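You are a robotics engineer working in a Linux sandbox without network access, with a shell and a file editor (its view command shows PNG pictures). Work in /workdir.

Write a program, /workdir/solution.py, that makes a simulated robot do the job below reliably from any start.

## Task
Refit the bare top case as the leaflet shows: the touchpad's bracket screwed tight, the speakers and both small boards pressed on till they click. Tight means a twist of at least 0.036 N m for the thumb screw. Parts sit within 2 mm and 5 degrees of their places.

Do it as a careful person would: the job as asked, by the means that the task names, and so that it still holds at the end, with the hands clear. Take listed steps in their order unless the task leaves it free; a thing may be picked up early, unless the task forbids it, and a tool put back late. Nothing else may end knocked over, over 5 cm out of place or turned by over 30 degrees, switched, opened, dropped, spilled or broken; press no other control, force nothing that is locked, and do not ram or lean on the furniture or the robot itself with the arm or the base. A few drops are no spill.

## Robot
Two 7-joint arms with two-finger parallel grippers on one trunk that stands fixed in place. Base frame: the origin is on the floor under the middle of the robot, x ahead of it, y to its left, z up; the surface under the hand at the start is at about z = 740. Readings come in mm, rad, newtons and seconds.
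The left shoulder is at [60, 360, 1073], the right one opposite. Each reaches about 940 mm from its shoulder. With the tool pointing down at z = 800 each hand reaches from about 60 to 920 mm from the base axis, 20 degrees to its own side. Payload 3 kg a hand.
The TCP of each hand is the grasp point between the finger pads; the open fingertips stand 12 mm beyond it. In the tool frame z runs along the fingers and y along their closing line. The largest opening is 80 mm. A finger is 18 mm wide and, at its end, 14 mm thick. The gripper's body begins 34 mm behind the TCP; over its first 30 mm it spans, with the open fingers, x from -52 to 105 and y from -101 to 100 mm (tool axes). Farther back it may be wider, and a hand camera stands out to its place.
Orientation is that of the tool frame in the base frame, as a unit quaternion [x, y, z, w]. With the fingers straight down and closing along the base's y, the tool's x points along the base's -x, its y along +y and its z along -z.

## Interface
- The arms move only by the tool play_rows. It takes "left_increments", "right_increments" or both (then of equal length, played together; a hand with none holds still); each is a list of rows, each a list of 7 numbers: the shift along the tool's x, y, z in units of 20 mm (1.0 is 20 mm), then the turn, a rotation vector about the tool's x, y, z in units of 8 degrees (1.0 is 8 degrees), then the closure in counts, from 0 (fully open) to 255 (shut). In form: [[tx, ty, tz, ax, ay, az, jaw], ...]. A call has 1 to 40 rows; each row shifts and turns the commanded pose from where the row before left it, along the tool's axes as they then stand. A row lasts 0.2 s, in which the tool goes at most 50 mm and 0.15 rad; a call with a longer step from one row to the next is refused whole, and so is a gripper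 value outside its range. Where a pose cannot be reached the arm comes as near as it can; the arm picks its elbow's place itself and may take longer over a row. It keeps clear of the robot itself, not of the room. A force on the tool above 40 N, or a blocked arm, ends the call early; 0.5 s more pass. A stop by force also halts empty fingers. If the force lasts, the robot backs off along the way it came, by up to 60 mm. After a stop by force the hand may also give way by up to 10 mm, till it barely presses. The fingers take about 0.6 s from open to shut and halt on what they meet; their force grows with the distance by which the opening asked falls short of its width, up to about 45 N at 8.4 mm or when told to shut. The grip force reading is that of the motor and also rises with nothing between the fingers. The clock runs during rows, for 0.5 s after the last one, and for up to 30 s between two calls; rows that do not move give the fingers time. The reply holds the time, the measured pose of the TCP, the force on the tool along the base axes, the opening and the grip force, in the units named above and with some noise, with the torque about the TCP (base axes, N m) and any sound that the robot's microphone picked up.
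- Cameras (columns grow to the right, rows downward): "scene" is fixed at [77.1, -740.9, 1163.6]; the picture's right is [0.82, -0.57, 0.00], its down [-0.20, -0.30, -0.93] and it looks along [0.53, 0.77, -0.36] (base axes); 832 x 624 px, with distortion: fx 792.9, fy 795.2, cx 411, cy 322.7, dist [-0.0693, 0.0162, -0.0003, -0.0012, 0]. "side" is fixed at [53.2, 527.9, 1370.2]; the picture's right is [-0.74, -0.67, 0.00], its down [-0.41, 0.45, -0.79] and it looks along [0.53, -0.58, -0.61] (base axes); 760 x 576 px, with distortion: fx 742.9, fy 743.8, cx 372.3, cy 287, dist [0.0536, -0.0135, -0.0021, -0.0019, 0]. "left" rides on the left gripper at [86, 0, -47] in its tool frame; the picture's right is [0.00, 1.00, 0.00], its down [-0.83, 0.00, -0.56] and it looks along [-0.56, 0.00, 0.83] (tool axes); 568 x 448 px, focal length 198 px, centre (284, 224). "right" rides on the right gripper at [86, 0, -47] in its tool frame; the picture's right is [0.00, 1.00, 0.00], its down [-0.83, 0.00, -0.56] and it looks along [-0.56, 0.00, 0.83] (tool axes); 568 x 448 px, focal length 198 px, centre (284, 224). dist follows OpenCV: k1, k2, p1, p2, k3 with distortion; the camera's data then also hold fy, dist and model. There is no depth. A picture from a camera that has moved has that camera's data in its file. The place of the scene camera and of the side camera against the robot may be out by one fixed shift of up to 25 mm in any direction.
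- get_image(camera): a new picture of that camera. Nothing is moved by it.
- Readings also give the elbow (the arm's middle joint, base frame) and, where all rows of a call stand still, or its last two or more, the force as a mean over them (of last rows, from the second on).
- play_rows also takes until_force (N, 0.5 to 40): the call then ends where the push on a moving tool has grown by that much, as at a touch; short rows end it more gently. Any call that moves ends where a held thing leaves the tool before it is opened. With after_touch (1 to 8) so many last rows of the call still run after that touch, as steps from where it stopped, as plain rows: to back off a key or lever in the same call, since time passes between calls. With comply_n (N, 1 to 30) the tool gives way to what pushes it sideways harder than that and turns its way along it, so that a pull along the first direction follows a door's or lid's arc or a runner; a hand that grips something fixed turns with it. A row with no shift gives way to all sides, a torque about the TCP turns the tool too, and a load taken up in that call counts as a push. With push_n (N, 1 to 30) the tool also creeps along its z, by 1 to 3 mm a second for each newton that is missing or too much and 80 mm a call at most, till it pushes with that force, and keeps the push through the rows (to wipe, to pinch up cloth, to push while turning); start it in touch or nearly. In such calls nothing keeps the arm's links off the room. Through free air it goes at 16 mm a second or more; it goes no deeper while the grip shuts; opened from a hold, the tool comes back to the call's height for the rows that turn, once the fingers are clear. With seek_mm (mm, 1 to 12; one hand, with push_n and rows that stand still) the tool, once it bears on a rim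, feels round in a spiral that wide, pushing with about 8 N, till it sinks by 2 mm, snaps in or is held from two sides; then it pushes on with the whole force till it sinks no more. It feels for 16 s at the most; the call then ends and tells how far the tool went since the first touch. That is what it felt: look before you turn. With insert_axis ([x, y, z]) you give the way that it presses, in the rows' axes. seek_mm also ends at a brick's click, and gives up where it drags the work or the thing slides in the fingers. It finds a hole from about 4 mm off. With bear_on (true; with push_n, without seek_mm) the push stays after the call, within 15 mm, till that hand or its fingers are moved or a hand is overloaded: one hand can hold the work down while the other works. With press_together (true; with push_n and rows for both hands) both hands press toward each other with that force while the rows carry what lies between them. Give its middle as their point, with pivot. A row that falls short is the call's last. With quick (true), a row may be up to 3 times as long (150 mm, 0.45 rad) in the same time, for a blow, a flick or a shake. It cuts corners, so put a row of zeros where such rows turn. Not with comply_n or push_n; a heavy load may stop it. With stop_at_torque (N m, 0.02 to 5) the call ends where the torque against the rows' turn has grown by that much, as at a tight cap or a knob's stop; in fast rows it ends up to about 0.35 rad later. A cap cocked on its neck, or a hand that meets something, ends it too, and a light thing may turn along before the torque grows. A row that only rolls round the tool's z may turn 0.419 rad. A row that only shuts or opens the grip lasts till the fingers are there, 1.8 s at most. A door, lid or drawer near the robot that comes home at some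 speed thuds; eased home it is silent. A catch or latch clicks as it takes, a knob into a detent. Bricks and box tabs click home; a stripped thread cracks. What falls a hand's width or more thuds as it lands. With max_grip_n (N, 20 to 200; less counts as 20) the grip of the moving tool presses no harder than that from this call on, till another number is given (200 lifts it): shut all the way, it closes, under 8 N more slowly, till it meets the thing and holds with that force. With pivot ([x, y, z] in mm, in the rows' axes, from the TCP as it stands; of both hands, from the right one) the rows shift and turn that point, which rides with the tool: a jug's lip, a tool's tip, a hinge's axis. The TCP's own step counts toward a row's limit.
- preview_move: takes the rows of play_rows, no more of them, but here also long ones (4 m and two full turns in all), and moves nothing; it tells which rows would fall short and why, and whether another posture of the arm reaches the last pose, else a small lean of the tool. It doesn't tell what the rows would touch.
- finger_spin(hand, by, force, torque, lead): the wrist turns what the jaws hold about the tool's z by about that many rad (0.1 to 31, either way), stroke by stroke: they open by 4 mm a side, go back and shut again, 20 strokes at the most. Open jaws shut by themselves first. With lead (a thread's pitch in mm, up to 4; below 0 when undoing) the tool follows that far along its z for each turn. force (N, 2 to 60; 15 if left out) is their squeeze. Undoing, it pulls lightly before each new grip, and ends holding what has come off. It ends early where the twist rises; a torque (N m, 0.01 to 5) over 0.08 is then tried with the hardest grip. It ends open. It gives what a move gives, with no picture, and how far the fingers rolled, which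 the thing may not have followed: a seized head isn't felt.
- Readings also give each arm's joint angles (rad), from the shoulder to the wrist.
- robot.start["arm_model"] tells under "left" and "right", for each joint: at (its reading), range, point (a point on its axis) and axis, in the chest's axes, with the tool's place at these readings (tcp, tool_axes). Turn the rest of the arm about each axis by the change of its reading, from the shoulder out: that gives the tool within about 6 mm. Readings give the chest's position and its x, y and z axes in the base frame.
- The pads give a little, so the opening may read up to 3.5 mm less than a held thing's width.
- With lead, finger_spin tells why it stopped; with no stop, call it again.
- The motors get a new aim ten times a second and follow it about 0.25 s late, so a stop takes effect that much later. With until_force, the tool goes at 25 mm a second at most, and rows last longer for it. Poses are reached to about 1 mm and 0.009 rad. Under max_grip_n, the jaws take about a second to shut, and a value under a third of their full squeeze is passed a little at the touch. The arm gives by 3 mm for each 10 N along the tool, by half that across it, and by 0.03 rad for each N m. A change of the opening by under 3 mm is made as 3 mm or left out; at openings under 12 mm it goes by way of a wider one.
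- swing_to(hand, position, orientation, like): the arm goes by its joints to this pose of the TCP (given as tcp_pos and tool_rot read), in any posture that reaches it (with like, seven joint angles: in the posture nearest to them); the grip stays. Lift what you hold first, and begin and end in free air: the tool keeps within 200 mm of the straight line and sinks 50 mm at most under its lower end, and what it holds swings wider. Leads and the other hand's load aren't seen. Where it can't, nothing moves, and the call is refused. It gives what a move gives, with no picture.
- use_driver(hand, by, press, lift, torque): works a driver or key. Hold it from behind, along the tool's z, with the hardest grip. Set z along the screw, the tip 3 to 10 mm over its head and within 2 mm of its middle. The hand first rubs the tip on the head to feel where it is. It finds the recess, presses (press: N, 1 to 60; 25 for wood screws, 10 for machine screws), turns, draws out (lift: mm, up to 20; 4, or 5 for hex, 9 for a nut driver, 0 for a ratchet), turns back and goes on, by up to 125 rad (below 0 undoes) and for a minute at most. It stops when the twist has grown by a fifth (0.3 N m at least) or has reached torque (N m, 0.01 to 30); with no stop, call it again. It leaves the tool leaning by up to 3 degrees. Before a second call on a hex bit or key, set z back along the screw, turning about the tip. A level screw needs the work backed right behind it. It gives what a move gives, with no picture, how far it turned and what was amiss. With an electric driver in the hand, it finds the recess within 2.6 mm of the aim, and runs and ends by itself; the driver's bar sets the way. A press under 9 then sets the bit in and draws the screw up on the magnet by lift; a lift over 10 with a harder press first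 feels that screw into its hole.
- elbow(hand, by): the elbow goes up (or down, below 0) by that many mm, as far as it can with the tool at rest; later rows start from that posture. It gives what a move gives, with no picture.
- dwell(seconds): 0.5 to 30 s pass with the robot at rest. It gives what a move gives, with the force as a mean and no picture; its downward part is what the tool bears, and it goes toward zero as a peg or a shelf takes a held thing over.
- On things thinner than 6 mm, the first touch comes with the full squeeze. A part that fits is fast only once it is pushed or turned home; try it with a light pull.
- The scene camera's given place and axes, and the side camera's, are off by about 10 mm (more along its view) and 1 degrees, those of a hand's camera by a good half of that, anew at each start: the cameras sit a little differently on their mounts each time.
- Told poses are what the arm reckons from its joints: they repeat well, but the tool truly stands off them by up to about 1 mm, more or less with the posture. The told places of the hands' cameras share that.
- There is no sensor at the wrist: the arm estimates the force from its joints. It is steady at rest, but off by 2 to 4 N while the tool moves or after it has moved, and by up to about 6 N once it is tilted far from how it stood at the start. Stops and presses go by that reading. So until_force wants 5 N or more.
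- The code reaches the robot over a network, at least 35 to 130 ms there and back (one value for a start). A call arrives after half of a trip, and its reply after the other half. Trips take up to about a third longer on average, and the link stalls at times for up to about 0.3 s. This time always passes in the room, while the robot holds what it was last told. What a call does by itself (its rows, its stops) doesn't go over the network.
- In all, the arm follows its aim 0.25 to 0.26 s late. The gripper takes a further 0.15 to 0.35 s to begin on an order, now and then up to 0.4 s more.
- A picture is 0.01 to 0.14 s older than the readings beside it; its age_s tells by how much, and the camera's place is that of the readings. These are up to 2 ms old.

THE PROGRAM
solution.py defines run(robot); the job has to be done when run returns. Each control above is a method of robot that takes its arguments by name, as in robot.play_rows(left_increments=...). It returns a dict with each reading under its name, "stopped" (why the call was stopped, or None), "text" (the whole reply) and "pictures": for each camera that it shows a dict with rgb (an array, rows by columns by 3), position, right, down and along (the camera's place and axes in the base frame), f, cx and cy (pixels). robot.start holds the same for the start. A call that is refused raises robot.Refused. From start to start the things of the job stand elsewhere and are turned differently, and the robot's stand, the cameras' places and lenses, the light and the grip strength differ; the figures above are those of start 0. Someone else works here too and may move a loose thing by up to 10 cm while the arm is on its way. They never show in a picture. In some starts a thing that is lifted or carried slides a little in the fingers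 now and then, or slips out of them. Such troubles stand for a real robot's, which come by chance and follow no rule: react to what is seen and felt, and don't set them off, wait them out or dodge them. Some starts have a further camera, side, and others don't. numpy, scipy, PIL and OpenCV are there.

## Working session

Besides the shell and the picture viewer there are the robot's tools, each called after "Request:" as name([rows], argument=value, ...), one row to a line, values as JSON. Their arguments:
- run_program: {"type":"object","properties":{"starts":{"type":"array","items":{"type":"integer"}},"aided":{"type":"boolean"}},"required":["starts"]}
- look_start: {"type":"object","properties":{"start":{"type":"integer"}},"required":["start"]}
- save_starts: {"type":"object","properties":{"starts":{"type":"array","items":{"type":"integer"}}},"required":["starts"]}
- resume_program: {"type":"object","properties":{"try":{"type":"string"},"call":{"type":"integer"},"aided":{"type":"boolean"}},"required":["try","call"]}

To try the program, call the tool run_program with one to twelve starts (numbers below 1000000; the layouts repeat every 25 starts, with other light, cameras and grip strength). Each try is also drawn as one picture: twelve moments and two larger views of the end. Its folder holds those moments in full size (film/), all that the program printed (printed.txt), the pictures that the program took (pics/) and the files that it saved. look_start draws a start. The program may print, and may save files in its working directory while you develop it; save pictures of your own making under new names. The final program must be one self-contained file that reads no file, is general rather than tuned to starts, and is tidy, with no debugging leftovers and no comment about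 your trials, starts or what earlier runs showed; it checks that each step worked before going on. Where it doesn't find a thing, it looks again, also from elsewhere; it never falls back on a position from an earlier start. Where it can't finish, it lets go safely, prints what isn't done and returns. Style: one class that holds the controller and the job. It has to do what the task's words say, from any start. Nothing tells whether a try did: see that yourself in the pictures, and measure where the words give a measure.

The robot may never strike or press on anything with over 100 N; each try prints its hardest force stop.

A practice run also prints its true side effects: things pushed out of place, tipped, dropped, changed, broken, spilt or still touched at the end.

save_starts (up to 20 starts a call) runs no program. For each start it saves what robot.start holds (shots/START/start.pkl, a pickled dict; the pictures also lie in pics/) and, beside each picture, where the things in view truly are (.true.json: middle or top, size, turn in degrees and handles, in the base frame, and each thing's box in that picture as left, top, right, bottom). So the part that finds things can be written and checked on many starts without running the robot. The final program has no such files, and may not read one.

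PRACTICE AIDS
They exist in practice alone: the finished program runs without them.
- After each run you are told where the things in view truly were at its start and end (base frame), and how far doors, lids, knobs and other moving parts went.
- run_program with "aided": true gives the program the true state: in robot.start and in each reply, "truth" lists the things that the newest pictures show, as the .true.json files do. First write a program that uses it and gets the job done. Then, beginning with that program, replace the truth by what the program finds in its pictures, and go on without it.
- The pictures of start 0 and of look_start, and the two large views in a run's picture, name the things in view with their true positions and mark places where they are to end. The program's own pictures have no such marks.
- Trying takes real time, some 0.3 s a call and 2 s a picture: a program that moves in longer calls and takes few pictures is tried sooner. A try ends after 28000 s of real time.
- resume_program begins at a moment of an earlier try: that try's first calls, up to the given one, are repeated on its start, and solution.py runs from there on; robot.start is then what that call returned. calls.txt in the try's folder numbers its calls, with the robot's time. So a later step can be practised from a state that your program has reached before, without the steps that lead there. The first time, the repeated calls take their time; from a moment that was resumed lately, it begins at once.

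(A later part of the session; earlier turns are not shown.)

```bash
cd /workdir && cp -r src src_v5 && wc -l src/* && cat build.sh && cat src/e_grips.py
```

```text
   89 src/a_geometry.py
  138 src/b_shapes.py
  119 src/c_models.py
  321 src/d_vision.py
   61 src/e_grips.py
  809 src/f_class.py
 1537 total
#!/bin/bash
cd /workdir; cat src/[a-f]_*.py > solution.py
[ "$1" = dev ] && cat dev/harness.py >> solution.py
python -c "import ast;ast.parse(open('solution.py').read())" && wc -l solution.py
# ---------------------------------------------------------------- grips
# A grip is the tool's pose in a thing's frame, once that frame is spun about its z: as symmetry allows,
# or as the closing jaws will turn the thing.

def grip(tool, width, opening, spin=np.eye(4), cost=0.0, entry=0):
    """entry is how far back along its x the tool comes down before it slides to the grip."""
    return Record(tool=tool, width=width, opening=opening, spin=spin, cost=cost, entry=entry)


def part_grips(kind, skews=(0,)):
    grips = []
    for along, yaw, lean, skew in product(kind.grips, kind.yaws, LEANS, skews):
        rotation = pointing(yaw, lean)
        middle = rotation @ (-np.clip(lean / 4, -4, 6), 0, FINGERTIP)
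        corner = rotation @ (-9 * np.sign(lean), 0, FINGERTIP)
        tool = pose((-middle[0], along - middle[1], kind.tip - corner[2]), rotation)
        spin, cost = level(0, along, 0, skew) @ level(0, -along, 0), abs(along - kind.grips[0]) / 20 + abs(skew) / 5
        grips.append(grip(tool, kind.width, kind.width + (14 if skew else 8), spin, cost))
    return grips


def screw_tool(angle, yaw, lean, aside, reach):
    """The tool at a tipped screw: its head lies aside along the tool's x, and the fingertips reach past it."""
    rotation = turn(0, -angle, 0) @ pointing(yaw, lean)
    return pose(-rotation @ (aside, 0, FINGERTIP - reach), rotation)


def driving_grips():
    return [grip(screw_tool(UPRIGHT, 0, 0, 0, 1.6), 9.6, 14, level(0, 0, 0, spin)) for spin in range(0, 360, 15)]


def head_grips(angle, squarely=False):
    """Grips on a screw's head; squarely is across the plane in which it is tipped."""
    turns = [(0, yaw) if angle % 180 else (yaw, 0) for yaw in range(0, 360, 180 if squarely else 15)]
    grips, most = [], 3.5 if angle % 180 else 1.6
    for (spin, yaw), lean, aside in product(turns, LEANS, (0, -3, 3, -5, 5, -7, 7)):
        corner = (9 + aside * np.sign(lean)) * math.sin(math.radians(abs(lean)))
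        reach = min(most, (SCREW_HEIGHT[angle] - 1.3 - corner) / math.cos(math.radians(lean)))
        if reach > most - 1.1:
            cost = aside ** 2 / 9 + 2 * abs(math.sin(math.radians(2 * yaw))) + most - reach
            grips.append(grip(screw_tool(angle, yaw, lean, aside, reach), 9.6, 16, level(0, 0, 0, spin), cost))
    return grips


def shank_grips(angle):
    if angle == LYING:
        return [grip(screw_tool(LYING, 0, 0, -12.3, 3.6), 2.3, 8, entry=1.8)]
    return [grip(screw_tool(UPSIDE_DOWN, 180, 0, 0, -4.2), 2.3, 12, level(0, 0, 0, spin)) for spin in range(0, 360, 15)]


def pushers():
    """Poses of the shut fingers that push a screw's head at the origin along x."""
    tools = []
    for (yaw, lean), aside, height in product([(90, 0), (270, 0), *product((0, 180), LEANS)], range(-10, 11, 5), (-3, -1, 1, 2.5)):
        rotation = pointing(yaw, lean)
        edge = max(cloud((-9, 9), (-14, 14), [FINGERTIP]) @ rotation.T, key=lambda corner: corner[0])
        overhang = max(0, rotation[0, 2] / rotation[2, 2] * (5 - height))
        tools.append(pose((-8.5 - overhang - edge[0], aside, height - edge[2]), rotation))
    return np.array(tools)
```

```bash
cd /workdir && cat src/a_geometry.py src/b_shapes.py src/c_models.py
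```

```text
"""Refit a laptop's top case with two arms, guided by the cameras on their hands."""
import math
from contextlib import suppress
from functools import partial
from itertools import product
from types import SimpleNamespace as Record

import cv2
import numpy as np
from scipy import fft
from scipy.optimize import least_squares
from scipy.spatial.transform import Rotation


# ---------------------------------------------------------------- poses (mm, degrees)

def turn(*vector):
    """Rotation matrix of a rotation vector."""
    return cv2.Rodrigues(np.radians(np.array(vector, float)))[0]


def pose(position=(0, 0, 0), rotation=np.eye(3)):
    matrix = np.eye(4)
    matrix[:3, :3], matrix[:3, 3] = rotation, position
    return matrix


def level(x, y, z, yaw=0):
    return pose((x, y, z), turn(0, 0, yaw))


def tipped(angle):
    return pose(rotation=turn(0, angle, 0))


def nudge(six):
    """Pose of a shift and a rotation vector."""
    return pose(six[:3], turn(*six[3:6]))


def six_of(matrix):
    return np.r_[matrix[:3, 3], Rotation.from_matrix(matrix[:3, :3]).as_rotvec(degrees=True)]


def inverse(matrix):
    return pose(-matrix[:3, 3] @ matrix[:3, :3], matrix[:3, :3].T)


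def moved(matrix, points):
    return np.asarray(points, float) @ matrix[:3, :3].T + matrix[:3, 3]


def carried(matrices, points):
    """The same points at each of several poses."""
    matrices = np.asarray(matrices)
    return points @ matrices[:, :3, :3].transpose(0, 2, 1) + matrices[:, None, :3, 3]


def shifted(matrix, shift):
    return pose(shift) @ matrix


def raised(matrix, height):
    return shifted(matrix, (0, 0, height))


def heading(matrix):
    return math.degrees(math.atan2(matrix[1, 0] - matrix[0, 1], matrix[0, 0] + matrix[1, 1]))


def tilt(matrix):
    return math.degrees(math.acos(np.clip(matrix[2, 2], -1, 1)))


def wrapped(angle, period=360):
    return (angle + period / 2) % period - period / 2


def apart(a, b):
    """Distance of two poses as seen from above."""
    return math.hypot(*(a[:2, 3] - b[:2, 3]))


def around(matrix, radius):
    """The square area (x from, x to, y from, y to) about a pose."""
    x, y = matrix[:2, 3]
    return x - radius, x + radius, y - radius, y + radius



# ---------------------------------------------------------------- shapes
# A shape is a list of solids and of points on its edges. A solid is (x, y, half length, half
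# width, bottom, top, round); an edge point is (place, direction, side it is seen from).

def line(a, b, seen_from=(0, 0, 0), step=2.0):
    a, b = np.array(a, float), np.array(b, float)
    length = np.linalg.norm(b - a)
    count = max(2, round(length / step))
    along = np.arange(1, count + 1)[:, None] / (count + 1)
    return np.hstack([a + along * (b - a), np.tile(np.r_[(b - a) / length, seen_from], (count, 1))])


def outline(x, y, a, b, z, side=0, step=2.0):
    """A rectangle; side 1 keeps the edges that face the eye, side -1 the others."""
    corners = np.array([(x - a, y - b, z), (x + a, y - b, z), (x + a, y + b, z), (x - a, y + b, z)])
    outward = side * np.array([(0, -1, 0), (1, 0, 0), (0, 1, 0), (-1, 0, 0)])
    return np.vstack([line(corners[i], corners[(i + 1) % 4], outward[i], step) for i in range(4)])


def circle(x, y, radius, z, side=0, count=None):
    angle = np.linspace(0, 2 * np.pi, count or max(10, round(4 * radius)), endpoint=False)
    cos, sin, zero = np.cos(angle), np.sin(angle), 0 * angle
    return np.c_[x + radius * cos, y + radius * sin, z + zero, -sin, cos, zero, side * cos, side * sin, zero]


def mark(*edges):
    return [], np.vstack(edges)


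def plate(x, y, a, b, bottom, top, step=2.0):
    """A box so thin that the two edges of a side merge in a picture."""
    edges = [outline(x, y, a, b, top, -1, step), outline(x, y, a, b, (bottom + top) / 2, 1, step)]
    return [(x, y, a, b, bottom, top, 0)], np.vstack(edges)


def block(x, y, a, b, bottom, top, step=2.0):
    edges = [outline(x, y, a, b, top, 0, step), outline(x, y, a, b, bottom, 1, step)]
    edges += [line((x + i * a, y + j * b, bottom), (x + i * a, y + j * b, top)) for i in (-1, 1) for j in (-1, 1)]
    return [(x, y, a, b, bottom, top, 0)], np.vstack(edges)


def flange(x, half, bottom, top):
    edges = [line((x, -half, top), (x, half, top), step=4)]
    edges += [line((x, y, bottom), (x, y, top)) for y in (-half, half)]
    return [(x, 0, 0.5, half, bottom, top, 0)], np.vstack(edges)


def drum(x, y, radius, bottom, top, count=None):
    edges = [circle(x, y, radius, top, 0, count), circle(x, y, radius, bottom, 0, count)]
    return [(x, y, radius, radius, bottom, top, 1)], np.vstack(edges)


def solid(x, y, a, b, bottom, top, is_round=0):
    return [(x, y, a, b, bottom, top, is_round)], np.zeros((0, 9))


def stadium(radius, straight, z):
    ends = circle(0, 0, radius, z, count=18)
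    ends[:, 1] += straight * np.sign(ends[:, 1])
    return np.vstack([ends] + [line((x, -straight, z), (x, straight, z)) for x in (-radius, radius)])


def shape(*pieces, flanks=False):
    return Record(solids=np.array([s for piece in pieces for s in piece[0]], float).reshape(-1, 7),
                  edges=np.vstack([piece[1] for piece in pieces]), flanks=flanks)


def hidden(solids, eye, points):
    """Which points lie behind or inside one of the solids, as seen from the eye."""
    ray = (points - eye)[:, None, :]
    ray = np.where(np.abs(ray) < 1e-6, 1e-6, ray)
    middle = np.c_[solids[:, :2], solids[:, 4:6].mean(1)] - eye
    half = np.c_[solids[:, 2:4], (solids[:, 5] - solids[:, 4]) / 2] - 0.08
    enter = (middle / ray - half / np.abs(ray)).max(2)
    leave = (middle / ray + half / np.abs(ray)).min(2)
    square = (ray[..., :2] ** 2).sum(2)
    nearest = (ray[..., :2] * middle[:, :2]).sum(2) / square
    chord = np.sqrt(np.maximum(nearest ** 2 - ((middle[:, :2] ** 2).sum(1) - half[:, 0] ** 2) / square, 0))
    is_round = solids[:, 6] > 0
    enter = np.where(is_round, np.maximum(enter, nearest - chord), enter)
    leave = np.where(is_round, np.minimum(leave, nearest + chord), leave)
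    return ((enter < leave) & (enter < 1) & (leave > 0)).any(1)


def contour(form, eye):
    """Places and directions of the edge points that an eye sees, in the shape's frame."""
    edges = [form.edges]
    for x, y, radius, _, bottom, top, is_round in form.solids if form.flanks else ():
        distance = math.hypot(eye[0] - x, eye[1] - y)
        if is_round and distance > 2 * radius:
            for sign in (-1, 1):
                angle = math.atan2(eye[1] - y, eye[0] - x) + sign * math.acos(radius / distance)
                at = (x + radius * math.cos(angle), y + radius * math.sin(angle))
                edges.append(line((*at, bottom), (*at, top), step=1))
    edges = np.vstack(edges)
    edges = edges[((eye - edges[:, :3]) * edges[:, 6:]).sum(1) >= 0]
    if len(form.solids):
        edges = edges[~hidden(form.solids, eye, edges[:, :3])]
    return edges[:, :3], edges[:, 3:6]


def clearance(things, points):
    """The least gap between things and each set of points; a gap upward counts double."""
    least = np.full(points.shape[:-2], 40.0)
    for thing in things:
        local = np.moveaxis(moved(inverse(thing.pose), points), -1, 0)
        low, high = local.reshape(3, -1).min(1), local.reshape(3, -1).max(1)
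        for x, y, a, b, bottom, top, is_round in thing.form.solids:
            if max(x - a - high[0], low[0] - x - a, y - b - high[1], low[1] - y - b, 2 * (low[2] - top)) < 40:
                dx, dy = np.abs(local[0] - x), np.abs(local[1] - y)
                beside = np.hypot(dx, dy) - a if is_round else np.maximum(dx - a, dy - b)
                above = np.maximum(2 * (local[2] - top), bottom - 6 - local[2])
                least = np.minimum(least, np.maximum(beside, above).min(-1))
    return least


def surface(things, points):
    """The height of the things' tops at points (x, y)."""
    heights = np.zeros(points.shape[:-1])
    for thing in things:
        local = (points - thing.pose[:2, 3]) @ thing.pose[:2, :2]
        for x, y, a, b, _, top, _ in thing.form.solids:
            inside = (np.abs(local - (x, y)) < (a, b)).all(-1)
            heights = np.maximum(heights, inside * (thing.pose[2, 3] + top))
    return heights


def cloud(xs, ys, zs):
    return np.stack(np.meshgrid(xs, ys, zs), -1).reshape(-1, 3).astype(float)


def underside(form):
    """Points that cover the bottoms of a shape's solids."""
    return np.vstack([cloud(np.linspace(x - a, x + a, 2 + int(a / 4)), np.linspace(y - b, y + b, 2 + int(b / 4)), [z])
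                      for x, y, a, b, z, _, _ in form.solids])


# ---------------------------------------------------------------- the case, the job board and the parts
# The case's frame lies in the middle of its floor, x toward the keyboard. A part's frame lies in the
# middle of its bottom, y along it; a screw's in the middle of its head, z away from the shank.

BOTH = (-1, 1)
BENCH_HEIGHT = 740
BENCH, MAT = -12.5, -4.5
WINDOW_X = -50.15
HOLES = [(WINDOW_X + x, y) for y in (54.5, -54.5) for x in (18, -18)]
PINS = [(WINDOW_X, 54.5), (WINDOW_X, -54.5), (46, 78), (46, -78), (-31, 122), (-31, 88), (-31, -84), (-31, -126),
        (-69, 131.7), (-69, 78.3), (-69, -78.3), (-69, -131.7)]

CASE = shape(mark(outline(35.95, 0, 44.03, 131.05, 0.5, step=4), outline(16.48, -1.27, 17.85, 66.9, 0.9, step=3),
                  outline(66.67, 43.25, 6.5, 9.3, 0.9), outline(WINDOW_X, 0, 22.35, 41.4, 0, 1, 3),
                  outline(0, 0, 93.6, 143.6, 3.7, -1, 5), *[circle(*hole, 3.5, 2.7, -1, 16) for hole in HOLES],
                  *[circle(*hole, 1.25, 2.7, 0, 8) for hole in HOLES]))
GROUND = shape(solid(0, 0, 2000, 2000, -99, BENCH), solid(-35, 0, 170, 390, -99, MAT),
               solid(-83, 0, 10.6, 143.6, -99, 0), solid(32.9, 0, 60.7, 143.6, -99, 0.5),
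               *[solid(0, side * 92.5, 93.6, 51.1, -99, 0) for side in BOTH])
FIXTURES = shape(*[solid(side * 91, 0, 3, 144, MAT, 3.7) for side in BOTH],
                 *[solid(0, side * 142.5, 94, 1.5, MAT, 3.7) for side in BOTH],
                 *[solid(i * 87, j * 147, 13, 3, MAT, 2) for i in BOTH for j in BOTH],
                 *[solid(i * 97, j * 137, 3, 13, MAT, 2) for i in BOTH for j in BOTH],
                 *[solid(*pin, 1.5, 1.5, 0, 9, 1) for pin in PINS], *[solid(*hole, 3.5, 3.5, 0, 2.7, 1) for hole in HOLES],
                 solid(75, -248, 10, 65, MAT, 8), solid(50, 237, 13, 25, MAT, 4), solid(-45, 250, 17, 36, MAT, 4),
                 solid(-106.7, -225, 14, 9, MAT, 4), solid(-103.3, -325, 14, 9, MAT, 4), solid(120, 330, 14, 43, MAT, 42),
                 solid(0, 750, 400, 300, BENCH, 120), solid(0, -820, 400, 300, BENCH, 60))
LEAFLET = shape(mark(line((0, -210, 0), (0, 210, 0), step=6),
                     *[line((0, side * 210, 0), (135, side * 210, 265), step=6) for side in BOTH]))
LEAFLET_ROOM, UNSEEN_LEAFLET_ROOM = (
    shape(*[solid(94 + z / 2, 0, 100, half, z, z + 10) for z in range(0, 280, 10)]) for half in (245, 400))

SCREW = shape(drum(0, 0, 4.8, -3.3, 3.3, 28), drum(0, 0, 1.15, -7.7, -3.3, 4), flanks=True)
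SCREW_HEAD = shape(drum(0, 0, 4.8, -3.3, 3.3, 28), flanks=True)
THUMB_SCREW = Record(form=SCREW, depth=2)
UPRIGHT, LEANING, LYING, UPSIDE_DOWN = 0, 46, 90, 180
SCREW_HEIGHT = {UPRIGHT: 7.7, LEANING: 5.9, LYING: 4.9, UPSIDE_DOWN: 3.4}
SCREW_STARTED, SCREW_TIGHT = 10.5, 7.5

# Of each part: the height of its main edges; where along it, from which sides, how wide and how far
# above its bottom the fingers take it; and how far it sinks onto its place from the first possible touch.
TOUCHPAD = Record(
    form=shape(plate(0, 0, 26, 46, 4.2, 5.2, 3), plate(0, 0, 18.05, 36.05, 5.2, 6.3, 3),
               block(0, 18, 6.9, 6.9, 6.3, 15), solid(0, 0, 22, 41, 0, 4)),
    plane=5.5, grips=[18], yaws=(0, 90, 180, 270), width=14, tip=8.5, depth=4.5, symmetric=False, clicks=False)
BRACKET = Record(
    form=shape(plate(0, 0, 27, 60.9, 0, 1.1, 4), *[flange(side * 26.3, 30, 1.1, 6.8) for side in BOTH],
               mark(outline(0, 18, 9.9, 9.9, 1.1), outline(0, -18.1, 2.1, 18.1, 1.1, step=3),
                    *[circle(x, y, 1.9 if x else 1.6, 1.1) for x in (-18, 0, 18) for y in (-54.45, 54.45)])),
    plane=1, grips=[0, -15, 15], yaws=(90, 270), width=54, tip=2.7, depth=8.5, symmetric=False, clicks=False)
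SPEAKER = Record(
    form=shape(block(0, 0, 8.15, 21.55, 0, 9.15), *[solid(0, side * 26.8, 5.4, 5.4, 0, 2.6, 1) for side in BOTH],
               mark(stadium(6, 7.15, 9.15), stadium(3.3, 7.15, 9.15),
                    *[circle(0, side * 26.8, radius, 2.65) for side in BOTH for radius in (1.9, 5.4)])),
    plane=9, grips=[0], yaws=(90, 270), width=16.5, tip=5, depth=8, symmetric=True, clicks=True)
POWER_BOARD = Record(
    form=shape(plate(0, 0, 9.05, 22, 0.8, 1.2), block(0, 4.45, 6, 6.5, 1.2, 8.8), plate(0, -7.8, 2.7, 2.7, 2.6, 4.2),
               mark(*[circle(0, side * 17.05, 1.9, 1.2) for side in BOTH])),
    plane=2, grips=[4.45], yaws=(90, 270), width=12, tip=3.2, depth=6.5, symmetric=False, clicks=True)
PORT_BOARD = Record(
    form=shape(plate(0, 0, 12, 26, 0.8, 1.2), block(0, -6.7, 6.35, 7.6, 1.2, 8.2), block(0, 10.95, 7, 3, 1.2, 5),
               mark(*[circle(0, side * 21, 1.9, 1.2) for side in BOTH])),
    plane=2, grips=[-6.7], yaws=(90, 270), width=13, tip=3.2, depth=6.5, symmetric=False, clicks=True)
BAR = Record(
    form=shape(plate(0, 0, 7.85, 84.8, 0, 1.3, 4), *[flange(side * 7.4, 59.8, 1.3, 7.4) for side in BOTH],
               mark(*[circle(0, side * 77.9, 2.1, 1.3, count=16) for side in BOTH])),
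    plane=1, grips=[0, -25, 25, -45, 45], yaws=(90, 270), width=16, tip=2.4, depth=8, symmetric=True, clicks=False)

STEPS_BEFORE_SCREWS = [("touchpad", TOUCHPAD, (WINDOW_X, 0, -3.8)), ("bracket", BRACKET, (WINDOW_X, 0, 2.7))]
STEPS_AFTER_SCREWS = [("left speaker", SPEAKER, (-69, 105, 0.2)), ("right speaker", SPEAKER, (-69, -105, 0.2)),
                      ("power button board", POWER_BOARD, (-31.1, 105, 2)), ("port board", PORT_BOARD, (-31.1, -105, 2)),
                      ("support bar", BAR, (45.95, 0, 1))]


# ---------------------------------------------------------------- the hands

SIDE = {"left": 1, "right": -1}
OTHER = {"left": "right", "right": "left"}
DOWN = np.diag([-1.0, 1, -1])
FINGERTIP = 12.3
LEANS = (0, -8, -15, -20, 10, 20, 25, 30, 38, 46)
CAMERA = pose((86, 0, -47), np.array([[0, -0.8269, -0.5623], [1, 0, 0], [0, -0.5623, 0.8269]]))


def pointing(yaw, lean=0):
    """The tool's rotation: straight down, leant about the closing line, and turned about the vertical."""
    return turn(0, 0, yaw) @ turn(0, lean, 0) @ DOWN


def hand_points(closed, opened):
    """Points on the hand, in the tool's frame, while the jaws move between two openings."""
    inner, outer = closed / 2, opened / 2 + 14
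    pad = np.linspace(inner, outer, math.ceil((outer - inner) / 3) + 1)
    finger = np.vstack([cloud(np.linspace(-9, 9, 7), pad, [FINGERTIP]), cloud((-9, 0, 9), (inner, outer), (7, 0)),
                        cloud((-11, 11), [outer + 5], [-8]), cloud((-12, 12), [outer + 16], [-20])])
    body = np.vstack([cloud((-26, 0, 26), np.linspace(-101, 101, 11), [-36]), cloud((-34, 34), (-101, 0, 101), [-95])])
    camera = np.vstack([cloud([101], (-16, 16), [-36]), cloud([114], (-16, 16), [-62])])
    return np.vstack([finger, finger * (1, -1, 1), body, camera, circle(0, 0, 90, -115, count=12)[:, :3],
                      circle(0, 0, 100, -200, count=12)[:, :3]])


def hand_outlines(opening):
    """Corners of convex pieces that hide the room from the hand's camera."""
    pieces = [cloud((-33, 33), (-102, 102), (-33, -50))]
    for half, profile in ((10, [(-0.7, 13), (15, 13), (-0.7, -10), (19, -10)]), (12, [(16, -2), (4, -8), (20, -36), (43, -33)])):
        pieces += [[(x, side * (opening / 2 + y), z) for x in (-half, half) for y, z in profile] for side in BOTH]
    return pieces


def pads(opening):
    """The edges of the finger pads that the hand's camera sees well."""
    edges = []
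    for side in BOTH:
        a, b, c = side * (opening / 2 + np.array([0, 9, 14]))
        edges += [line((9.1, a, 9.7), (9.1, c, 9.7), step=0.5), line((9.1, b, -5), (9.1, b, 9.7), step=0.7),
                  line((9.1, c, -3), (9.1, c, 9.7), step=0.7), line((-9.4, a, -5), (-9.4, b, -5), step=0.5)]
    return shape(mark(*edges))
```

```bash
cd /workdir && sed -n 1,420p src/f_class.py
```

```text
# ---------------------------------------------------------------- the controller and the job

WIDE, HOVER = 80, 25
GENTLE, FIRM = 20, 200
ATTEMPTS = 12
QUICK_STROKES = 18
# Places of the left hand (x, y, z, yaw, lean) for looking at the case from far to near, and round the job board's rim.
LOOKOUTS = [(-40, 290, 150, 0, 15), (25, 250, 125, -70, 0), (-60, 20, 130, 0, 15), (-50, 0, 75, 0, 0), (-50, 0, 75, -120, 0)]
OUTPOSTS = [(-10, 180, 85, 0, 0), (110, 170, 85, 0, 10), (110, 360, 90, 0, 10), (-30, 380, 90, 10, 10),
            (-170, 350, 90, 0, 0), (-170, 120, 90, 0, 0)]


class Refit:
    """Drives both arms through the leaflet's steps. A mishap raises RuntimeError, and the step begins anew."""

    def __init__(self, robot):
        self.robot, self.reading = robot, robot.start
        self.shoulder = {hand: np.add(robot.start["chest position"], robot.start["arm_model"][hand]["point"][0])
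                         for hand in SIDE}
        self.aim = {hand: self.told(hand) for hand in SIDE}
        self.opening = dict.fromkeys(SIDE, WIDE)
        self.mount, self.case_seen_by = {}, {}
        self.case = self.leaflet = self.held = None
        self.things, self.blanks, self.failures = [], [], []
        self.surveys, self.lost = 0, False

    # ------------------------------------------------------------ the job

    def run(self):
        before, after = ([(name, partial(self.install, kind, level(*seat))) for name, kind, seat in parts]
                         for parts in (STEPS_BEFORE_SCREWS, STEPS_AFTER_SCREWS))
        screws = [(f"thumb screw {number}", partial(self.fasten, level(*hole, SCREW_STARTED)))
                  for number, hole in enumerate(HOLES, 1)]
        steps = [("finding the case", self.get_ready)] + before + screws + after
        while steps and self.persist(*steps[0]):
            steps.pop(0)
        self.persist("clearing the hands", self.retire)
        print("Not done: " + ", ".join(name for name, _ in steps) if steps else "The top case is refitted.")

    def persist(self, name, step):
        """Try a step until it says that it is done."""
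        for _ in range(ATTEMPTS):
            try:
                self.let_go()
                for hand in SIDE:
                    self.unwind(hand)
                if step():
                    return True
            except (RuntimeError, self.robot.Refused) as mishap:
                print(f"{name}: {mishap}")
        return False

    def fail(self, tool, mishap):
        """Give a step up, and shun from now on the pose of the tool at which it went wrong."""
        self.failures.append(tool)
        raise RuntimeError(mishap)

    def get_ready(self):
        self.find_case()
        self.survey()
        return True

    def retire(self):
        for hand in SIDE if self.case is not None else ():
            self.cross(hand, self.parking(hand))
        return True

    def install(self, kind, seat):
        """Put a part on its seat, and press it on if it is one that clicks. Of two alike, take the one on the seat's side."""
        part = max(self.at_hand(kind), key=lambda each: each.pose[1, 3] * seat[1, 3])
        grips, targets = part_grips(kind), [(self.case @ seat, 0)]
        self.make_room(part, seat)
        plan = self.plan(part, grips, targets)
        self.examine(part, plan and plan.hand)
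        seated = self.sits(part, seat)
        if not part.attached and (kind.clicks or not seated):
            plan = self.plan(part, grips, targets)
            if not plan:
                self.set_aside(part)
                return False
            self.take(part, plan)
            if not seated:
                self.lift(plan.hand)
                self.lower_onto(seat)
            if kind.clicks:
                self.press_on(seat)
            self.release()
            self.examine(part, plan.hand)
        part.done = self.sits(part, seat)
        if not part.done:
            raise RuntimeError("it does not sit in its place")
        return True

    def lower_onto(self, seat):
        hand, kind = self.held.hand, self.held.kind
        travel = 3.5 if kind.clicks else 1.8
        self.line_up(seat)
        self.feel(hand, (0, 0, -kind.depth - 6))
        if self.height_over(seat) > travel:
            self.push(hand, 10)
        if self.height_over(seat) > travel:
            self.push(hand, 10, seek_mm=2.5)
        if self.height_over(seat) > travel and not self.held.attached:
            raise RuntimeError("it does not go down onto its seat")

    def press_on(self, seat):
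        """Press the held part harder and harder until it clicks."""
        part = self.held
        for force in (16, 26, 35):
            if not part.attached:
                self.feel(part.hand, (0, 0, -16), force, speed=1.2)
        part.attached = part.attached or self.height_over(seat) < 0.8
        if not part.attached:
            self.release()
            raise RuntimeError("it does not click")

    def sits(self, part, seat):
        """Whether a part that has just been examined lies on a seat."""
        if apart(part.pose, self.case @ seat) < 10:
            self.refit_case(part.hand, part.views)
        error, slack = inverse(self.case @ seat) @ part.pose, 2 if part.attached else 1
        turned = wrapped(heading(error), 180 if part.kind.symmetric else 360)
        return max(apart(error, np.eye(4)) / 1.8, abs(error[2, 3]) / 1.7, abs(turned) / 3.5, tilt(error) / 4.5) < slack

    def fasten(self, hole):
        """Start the nearest loose screw in a hole and turn it tight."""
        screw = min(self.at_hand(THUMB_SCREW), key=lambda each: apart(each.pose, self.case @ hole))
        if not screw.attached:
            self.make_room(screw, hole)
            self.examine(screw)
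            plan = posture(screw.pose) == UPRIGHT and self.plan(screw, driving_grips(), [(self.case @ hole, 0)])
            if not plan:
                self.set_aside(screw)
                return False
            self.pick(screw, plan)
            self.line_up(hole)
            if not self.feel(plan.hand, (0, 0, -11), speed=1.5) or not -2.5 < self.height_over(hole) < 1.7:
                raise RuntimeError("it does not go into its hole")
            self.run_down()
        tight = self.tighten(screw)
        height = self.head_height(screw.hand, hole)
        screw.attached = tight if height is None else height < SCREW_STARTED - 1.3
        screw.done = tight and screw.attached
        if not screw.done:
            raise RuntimeError("it is not tight yet" if screw.attached else "its thread has not taken")
        screw.pose = raised(self.case @ hole, SCREW_TIGHT - SCREW_STARTED)
        return True

    def run_down(self):
        """Turn the held screw most of its way in, by quarter turns that keep the fingers off the pins."""
        screw, hand = self.held, self.held.hand
        too_low = max(0, 9.7 - screw.grip.tool[2, 3])
        axis = raised(self.aim[hand], too_low)
        screw.pose, screw.axis = self.told(hand) @ inverse(screw.grip.tool), inverse(self.case) @ axis
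        self.held, screw.attached, misses = None, True, 0
        self.play(hand, [(axis @ level(0, 0, too_low, angle), 0) for angle in (22.5, 45)])
        for stroke in range(QUICK_STROKES):
            depth = max(too_low, stroke / 8)
            back = [(axis @ level(0, 0, depth, angle), 14.5) for angle in np.linspace(45, -45, 5)]
            forth = [(axis @ level(0, 0, depth + step / 32, 22.5 * step - 45), 0) for step in range(5)]
            misses += self.play(hand, back + forth) or not self.holds(hand, screw.grip)
            if misses > 1:
                break

    def tighten(self, screw):
        """Turn a started screw on until it takes the twist; tells whether it did."""
        hand, start = screw.hand, self.case_seen_by[screw.hand] @ screw.axis @ level(0, 0, 2.4, -43)
        if np.linalg.norm(self.aim[hand][:3, 3] - start[:3, 3]) > 5:
            self.opening[hand] = 15
            self.travel(hand, raised(start, HOVER))
        self.jaws(hand, 15)
        for _ in range(16):
            self.move(hand, start, speed=8)
            self.note(self.robot.finger_spin(hand=hand, by=1.5, force=15, torque=0.055, lead=0.5))
            self.aim[hand], self.opening[hand] = self.told(hand), max(15, self.width(hand))
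            tight = "rose to the torque" in self.reading["text"]
            if tight or "hold nothing" in self.reading["text"]:
                break
        self.withdraw(hand)
        return tight

    # ------------------------------------------------------------ making room

    def make_room(self, newcomer, seat):
        """Set aside what lies on a seat or where the fingers will be."""
        room = Record(pose=self.case @ seat, form=newcomer.form)
        for thing in self.loose():
            for _ in range(4):
                footprint = moved(thing.pose, underside(thing.form)) * (1, 1, 0) + (0, 0, room.pose[2, 3])
                if thing is not newcomer and clearance([room], footprint) < 23:
                    self.examine(thing)
                    self.set_aside(thing)

    def set_aside(self, thing):
        """Bring a thing to the free strip that both hands reach; a screw is stood upright on the way if it can be."""
        if thing.form is not SCREW:
            ways = [(part_grips(thing.kind, skews), UPRIGHT) for skews in ([0], (-12, 12, -24, 24))]
        else:
            angle = posture(thing.pose)
            ways = [(head_grips(angle), angle)]
            if angle == LEANING:
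                ways.insert(0, (head_grips(angle, squarely=True), UPRIGHT))
            elif angle != UPRIGHT and (plan := self.plan(thing, shank_grips(angle))):
                self.pick(thing, plan)
                self.hand_over()
                return self.put_down()
        for grips, angle in ways:
            if plan := self.plan(thing, grips, self.free_places(thing, angle)):
                self.pick(thing, plan)
                return self.set_down(plan.target)
        if thing.form is not SCREW:
            raise RuntimeError("no grip reaches the part")
        self.sweep(thing)

    def hand_over(self):
        """Pass a screw that is held by its shank to the other hand, which takes it by its head."""
        screw, giver = self.held, self.held.hand
        taker, grasp = OTHER[giver], driving_grips()[0]
        for angle, height in ((60, 40), (60, 60), (LYING, 105)):
            x, _, z = moved(self.case, (-150, 0, height))
            place = level(x, 0, z, 90 * SIDE[taker]) @ tipped(angle)
            points = moved(place, np.vstack([moved(each.tool, hand_points(0, 24)) for each in (screw.grip, grasp)]))
            if clearance(self.obstacles(), points) > 25:
                break
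        self.travel(giver, place @ screw.grip.tool)
        meeting = self.told(giver) @ inverse(screw.grip.tool) @ grasp.tool
        self.opening[taker] = 24
        self.cross(taker, meeting @ level(0, 0, -60))
        self.settle(taker, meeting @ level(0, 0, -10))
        self.feel(taker, 10 * meeting[:3, 2])
        self.jaws(taker, 0, max_grip_n=GENTLE)
        if self.holds(taker, grasp):
            screw.hand, screw.grip, screw.angle = taker, grasp, UPRIGHT
        empty = OTHER[screw.hand]
        self.jaws(empty, 20)
        self.move(empty, shifted(self.aim[empty], (0, 60 * SIDE[empty], 0)), speed=15)

    def sweep(self, screw):
        """Push a screw that no grip reaches to a more open or a nearer place."""
        obstacles, middle, options = self.obstacles(screw), self.resting(screw)[:3, 3], []
        ground, tools = surface(self.floors(), middle[:2]), pushers()
        for hand, direction in product(SIDE, range(0, 360, 15)):
            frame = level(*middle, direction)
            starts = frame @ tools
            costs = self.effort(hand, starts, (0, 0), obstacles)
            for distance in (15, 30, 45):
                shift = distance * frame[:3, 0]
                lane = moved(frame, cloud(range(3, distance), (-3, 3), [0]))[:, :2]
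                before, after = (max(0, self.wrist(hand, pose(at, pointing(0)))[0] - 690) for at in (middle, middle + shift))
                if surface(obstacles, lane).max() > ground + 1 or after > before:
                    break
                costs = np.maximum(costs, self.effort(hand, shifted(starts, shift), (0, 0), obstacles))
                uneven = np.abs(surface(obstacles, grid(around(shifted(frame, shift * 0.8), 24), 2)) - ground) > 1
                total = costs + distance / 30 + 20 * uneven.mean() + after / 4 + tools[:, 2, 3] / 3 + np.abs(tools[:, 1, 3]) / 5
                options.append((total.min(), hand, starts[total.argmin()], shift))
        cost, hand, start, shift = min(options, key=lambda option: option[0], default=[np.inf] * 4)
        if cost == np.inf:
            raise RuntimeError("the fingers cannot get at the screw")
        self.opening[hand] = 0
        self.travel(hand, raised(start, HOVER))
        self.come_down(hand, start)
        self.feel(hand, shift, 10)
        screw.pose = shifted(screw.pose, shift * 0.8)
        self.move(hand, shifted(self.aim[hand], -4 * shift / np.linalg.norm(shift)), speed=4)
        self.withdraw(hand)

    def free_places(self, thing, angle):
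        """Poses, each with a cost, at which a thing tipped by an angle can rest on the strip before the case.

        A screw is best turned so that it would roll along the strip and not off it.
        """
        height = MAT + (SCREW_HEIGHT[angle] if thing.form is SCREW else 0)
        places = [level(x, y, height, yaw) @ tipped(angle)
                  for x, y, yaw in product((-175, -150), range(-180, 181, 30), range(-180, 180, 30))]
        points = carried(places, underside(thing.form))
        gaps = clearance(self.obstacles(thing)[1:], moved(self.case, points * (1, 1, 0) + (0, 0, MAT)))
        options = []
        for place, gap, nearest in zip(places, gaps, points[..., 0].min(1)):
            if gap > 8 and nearest > -198:
                turned = 2.5 * abs(place[0, 1]) if thing.form is SCREW else abs(heading(place)) / 30
                options.append((self.case @ place, (40 - gap) / 5 + abs((self.case @ place)[1, 3]) / 100 + turned))
        return sorted(options, key=lambda option: option[1])[:72]

    # ------------------------------------------------------------ finding things

    def find_case(self):
        for place in ((420, 200, 1000), (480, 280, 1040), None):
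            fits = [fit(CASE, guess, [view], (20, 20, 10, 1.5, 1.5, 5), (6, 4, 3, 2, 1.5))
                    for view in map(self.look, SIDE)
                    for guess in search(CASE, (BENCH_HEIGHT - BENCH, 0.5), [view], (350, 950, -400, 400), range(0, 360, 4), 4, 3)]
            found, support = best_of(fits)
            if support > 0.5:
                self.case = level(*found[:2, 3], BENCH_HEIGHT - BENCH, heading(found))
                return
            for hand in SIDE if place else ():
                self.move(hand, pose(np.multiply(place, (1, SIDE[hand], 1)), pointing(0)))
        raise RuntimeError("the case is not in sight")

    def survey(self):
        """Look the job board over with both hands, each time from other places, and note what lies where."""
        ahead, inward, lower, swing = [(0, 0, 0, 0), (40, -40, 20, -30), (-40, 60, 20, 30)][self.surveys % 3]
        self.surveys += 1
        views = []
        for hand, side in SIDE.items():
            own, self.opening[hand] = [], WIDE
            for x, y, z, yaw, lean in LOOKOUTS + OUTPOSTS:
                place = pose((x + ahead, side * (y - inward * (y > 100)), max(z - lower, 65)), pointing(side * (yaw + swing), lean))
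                self.travel(hand, self.within_reach(hand, self.case @ place))
                own.append(self.look(hand))
            if hand not in self.mount:
                mount, case, support = calibrate(own[:len(LOOKOUTS)], self.case)
                if support < 0.6:
                    raise RuntimeError(f"the {hand} camera does not show the case clearly")
                self.mount[hand], self.case = mount, case
            views += [mounted(view, self.mount[hand]) for view in own]
            self.refit_case(hand, nearest_views(own, self.case[:3, 3]))
        self.things = [thing for thing in self.things if thing.done or thing.attached or thing.form is SCREW]
        self.find_leaflet(views)
        area = np.repeat(self.case[:2, 3], 2) + (-250, 220, -432, 432)
        for kind in (BRACKET, TOUCHPAD, SPEAKER, SPEAKER, PORT_BOARD, BAR, POWER_BOARD):
            if self.count(kind) < 1 + (kind is SPEAKER):
                found, support = find_part(kind, views, area, self.case[2, 3], self.things)
                if support > 0.5:
                    self.add(kind, found)
        if self.count(THUMB_SCREW) < len(HOLES):
            self.find_screws(self.screw_spots(views, area, 10))
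        self.lost = False

    def find_leaflet(self, views):
        area = np.repeat(self.case[:2, 3], 2) + (155, 280, -200, 200)
        fits = [fit(LEAFLET, guess, views, (9, 9, 1, 0.1, 0.1, 3), (8, 6, 4, 2, 1.5))
                for guess in search(LEAFLET, (self.case[2, 3] + BENCH, 0), views, area, range(-20, 21), 3, 8)]
        found, support = best_of(each for each in fits if each[0][0, 3] > area[0])
        if support > 0.5:
            self.leaflet = Record(pose=found, form=LEAFLET_ROOM)

    def screw_spots(self, views, area, count, searched=None):
        """Places in an area that may hold a screw and are not taken by a known thing, the likeliest first."""
        points = grid(area, 1.5)
        points = np.dstack([points, surface(self.floors(), points) + 6])
        darkness = dark_spots(views, points)
        for blank in self.blanks:
            darkness[np.linalg.norm(points[..., :2] - blank[:2, 3], axis=2) < 9] *= 0.6
        known = [thing for thing in self.obstacles(searched)[1:] if not any(thing is floor for floor in self.floors())]
        spots = [(points[i, j], darkness[i, j]) for i, j in peaks(darkness, 5, 80)
                 if clearance(known, points[None, i, j] - (0, 0, 5)) > 1.2][:2 * count]
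        rated = [(spot, dark + fit_screw(nearest_views(views, spot), spot, self.floors())[1]) for spot, dark in spots]
        return [spot for spot, _ in sorted(rated, key=lambda item: -item[1])[:count]]

    def find_screws(self, spots):
        """Look closely at likely spots until all screws are known."""
        for spot in map(pose, spots):
            if self.count(THUMB_SCREW) < len(HOLES) and all(apart(spot, thing.pose) > 9 for thing in self.things):
                screw = self.add(THUMB_SCREW, spot)
                try:
                    self.examine(screw)
                except RuntimeError:
                    self.forget(screw)
                    self.blanks.append(spot)

    def add(self, kind, place):
        self.things.append(Record(kind=kind, form=kind.form, pose=place, hand=None, views=[], done=False, attached=False))
        return self.things[-1]

    def forget(self, thing):
        self.things, self.lost = self.others(thing), True

    def others(self, thing):
        return [other for other in self.things if other is not thing]

    def count(self, kind):
        return sum(thing.kind is kind for thing in self.things)

    def loose(self, kind=None):
        return [thing for thing in self.things if not thing.done and (kind is None or thing.kind is kind)]

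    def at_hand(self, kind):
        """The loose things of a kind. If none is known, or anything has been lost, the board is looked over first."""
        if self.lost or not self.loose(kind):
            self.survey()
        if not self.loose(kind):
            raise RuntimeError("it is not in sight")
        return self.loose(kind)

    def examine(self, thing, hand=None):
        """Measure a thing from close by. Follow it if it has been moved, and forget it if it is gone."""
        for _ in range(5):
            expected = thing.pose
            thing.hand, thing.views = self.close_views(hand, expected[:3, 3], 3 if thing.form is SCREW else 2)
            thing.pose, hand = self.recognise(thing), None
            if thing.pose is None:
                break
            if apart(thing.pose, expected) < 20:
                return
        self.forget(thing)
        raise RuntimeError("it is not where it was seen")

    def recognise(self, thing):
        """The pose of a thing in its views, at or near where it was; None if they do not show it."""
        others, area = self.others(thing), around(thing.pose, 130)
        if thing.form is SCREW:
            found, score = fit_screw(thing.views, thing.pose[:3, 3], self.floors())
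            if score < 0.62:
                fits = [fit_screw(thing.views, spot, self.floors()) for spot in self.screw_spots(thing.views, area, 3, thing)]
                fits = [(place, merit - 0.13 * (apart(place, thing.pose) > 20)) for place, merit in fits]
                found, score = best_of([(found, score)] + fits)
            return found if score > 0.52 and all(apart(found, other.pose) > 7 for other in others) else None
        found, support = fit_part(thing.kind, thing.pose, thing.views, others)
        if support < 0.7:
            found, support = best_of([(found, support), find_part(thing.kind, thing.views, area, self.case[2, 3], others)])
        return found if support > 0.55 else None

    def close_views(self, hand, point, count):
        """The hand that has looked at a point from several sides, and its views."""
        tools = [pose(point + (0, 0, height) - back * pointing(yaw)[:, 0], pointing(yaw))
                 for yaw, back, height in product(range(0, 360, 20), (45, 0, -45, -90, -130), (40, 65, 100))]
        rays = np.array([(tool @ CAMERA)[:3, 3] - point for tool in tools])
        distances = np.linalg.norm(rays, axis=1)
        costs = {each: self.effort(each, tools, (WIDE, WIDE), self.obstacles(), 20) + distances / 20 for each in SIDE}
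        hand = hand or min(SIDE, key=lambda each: costs[each].min() + 0.5 * self.is_parked(each))
```

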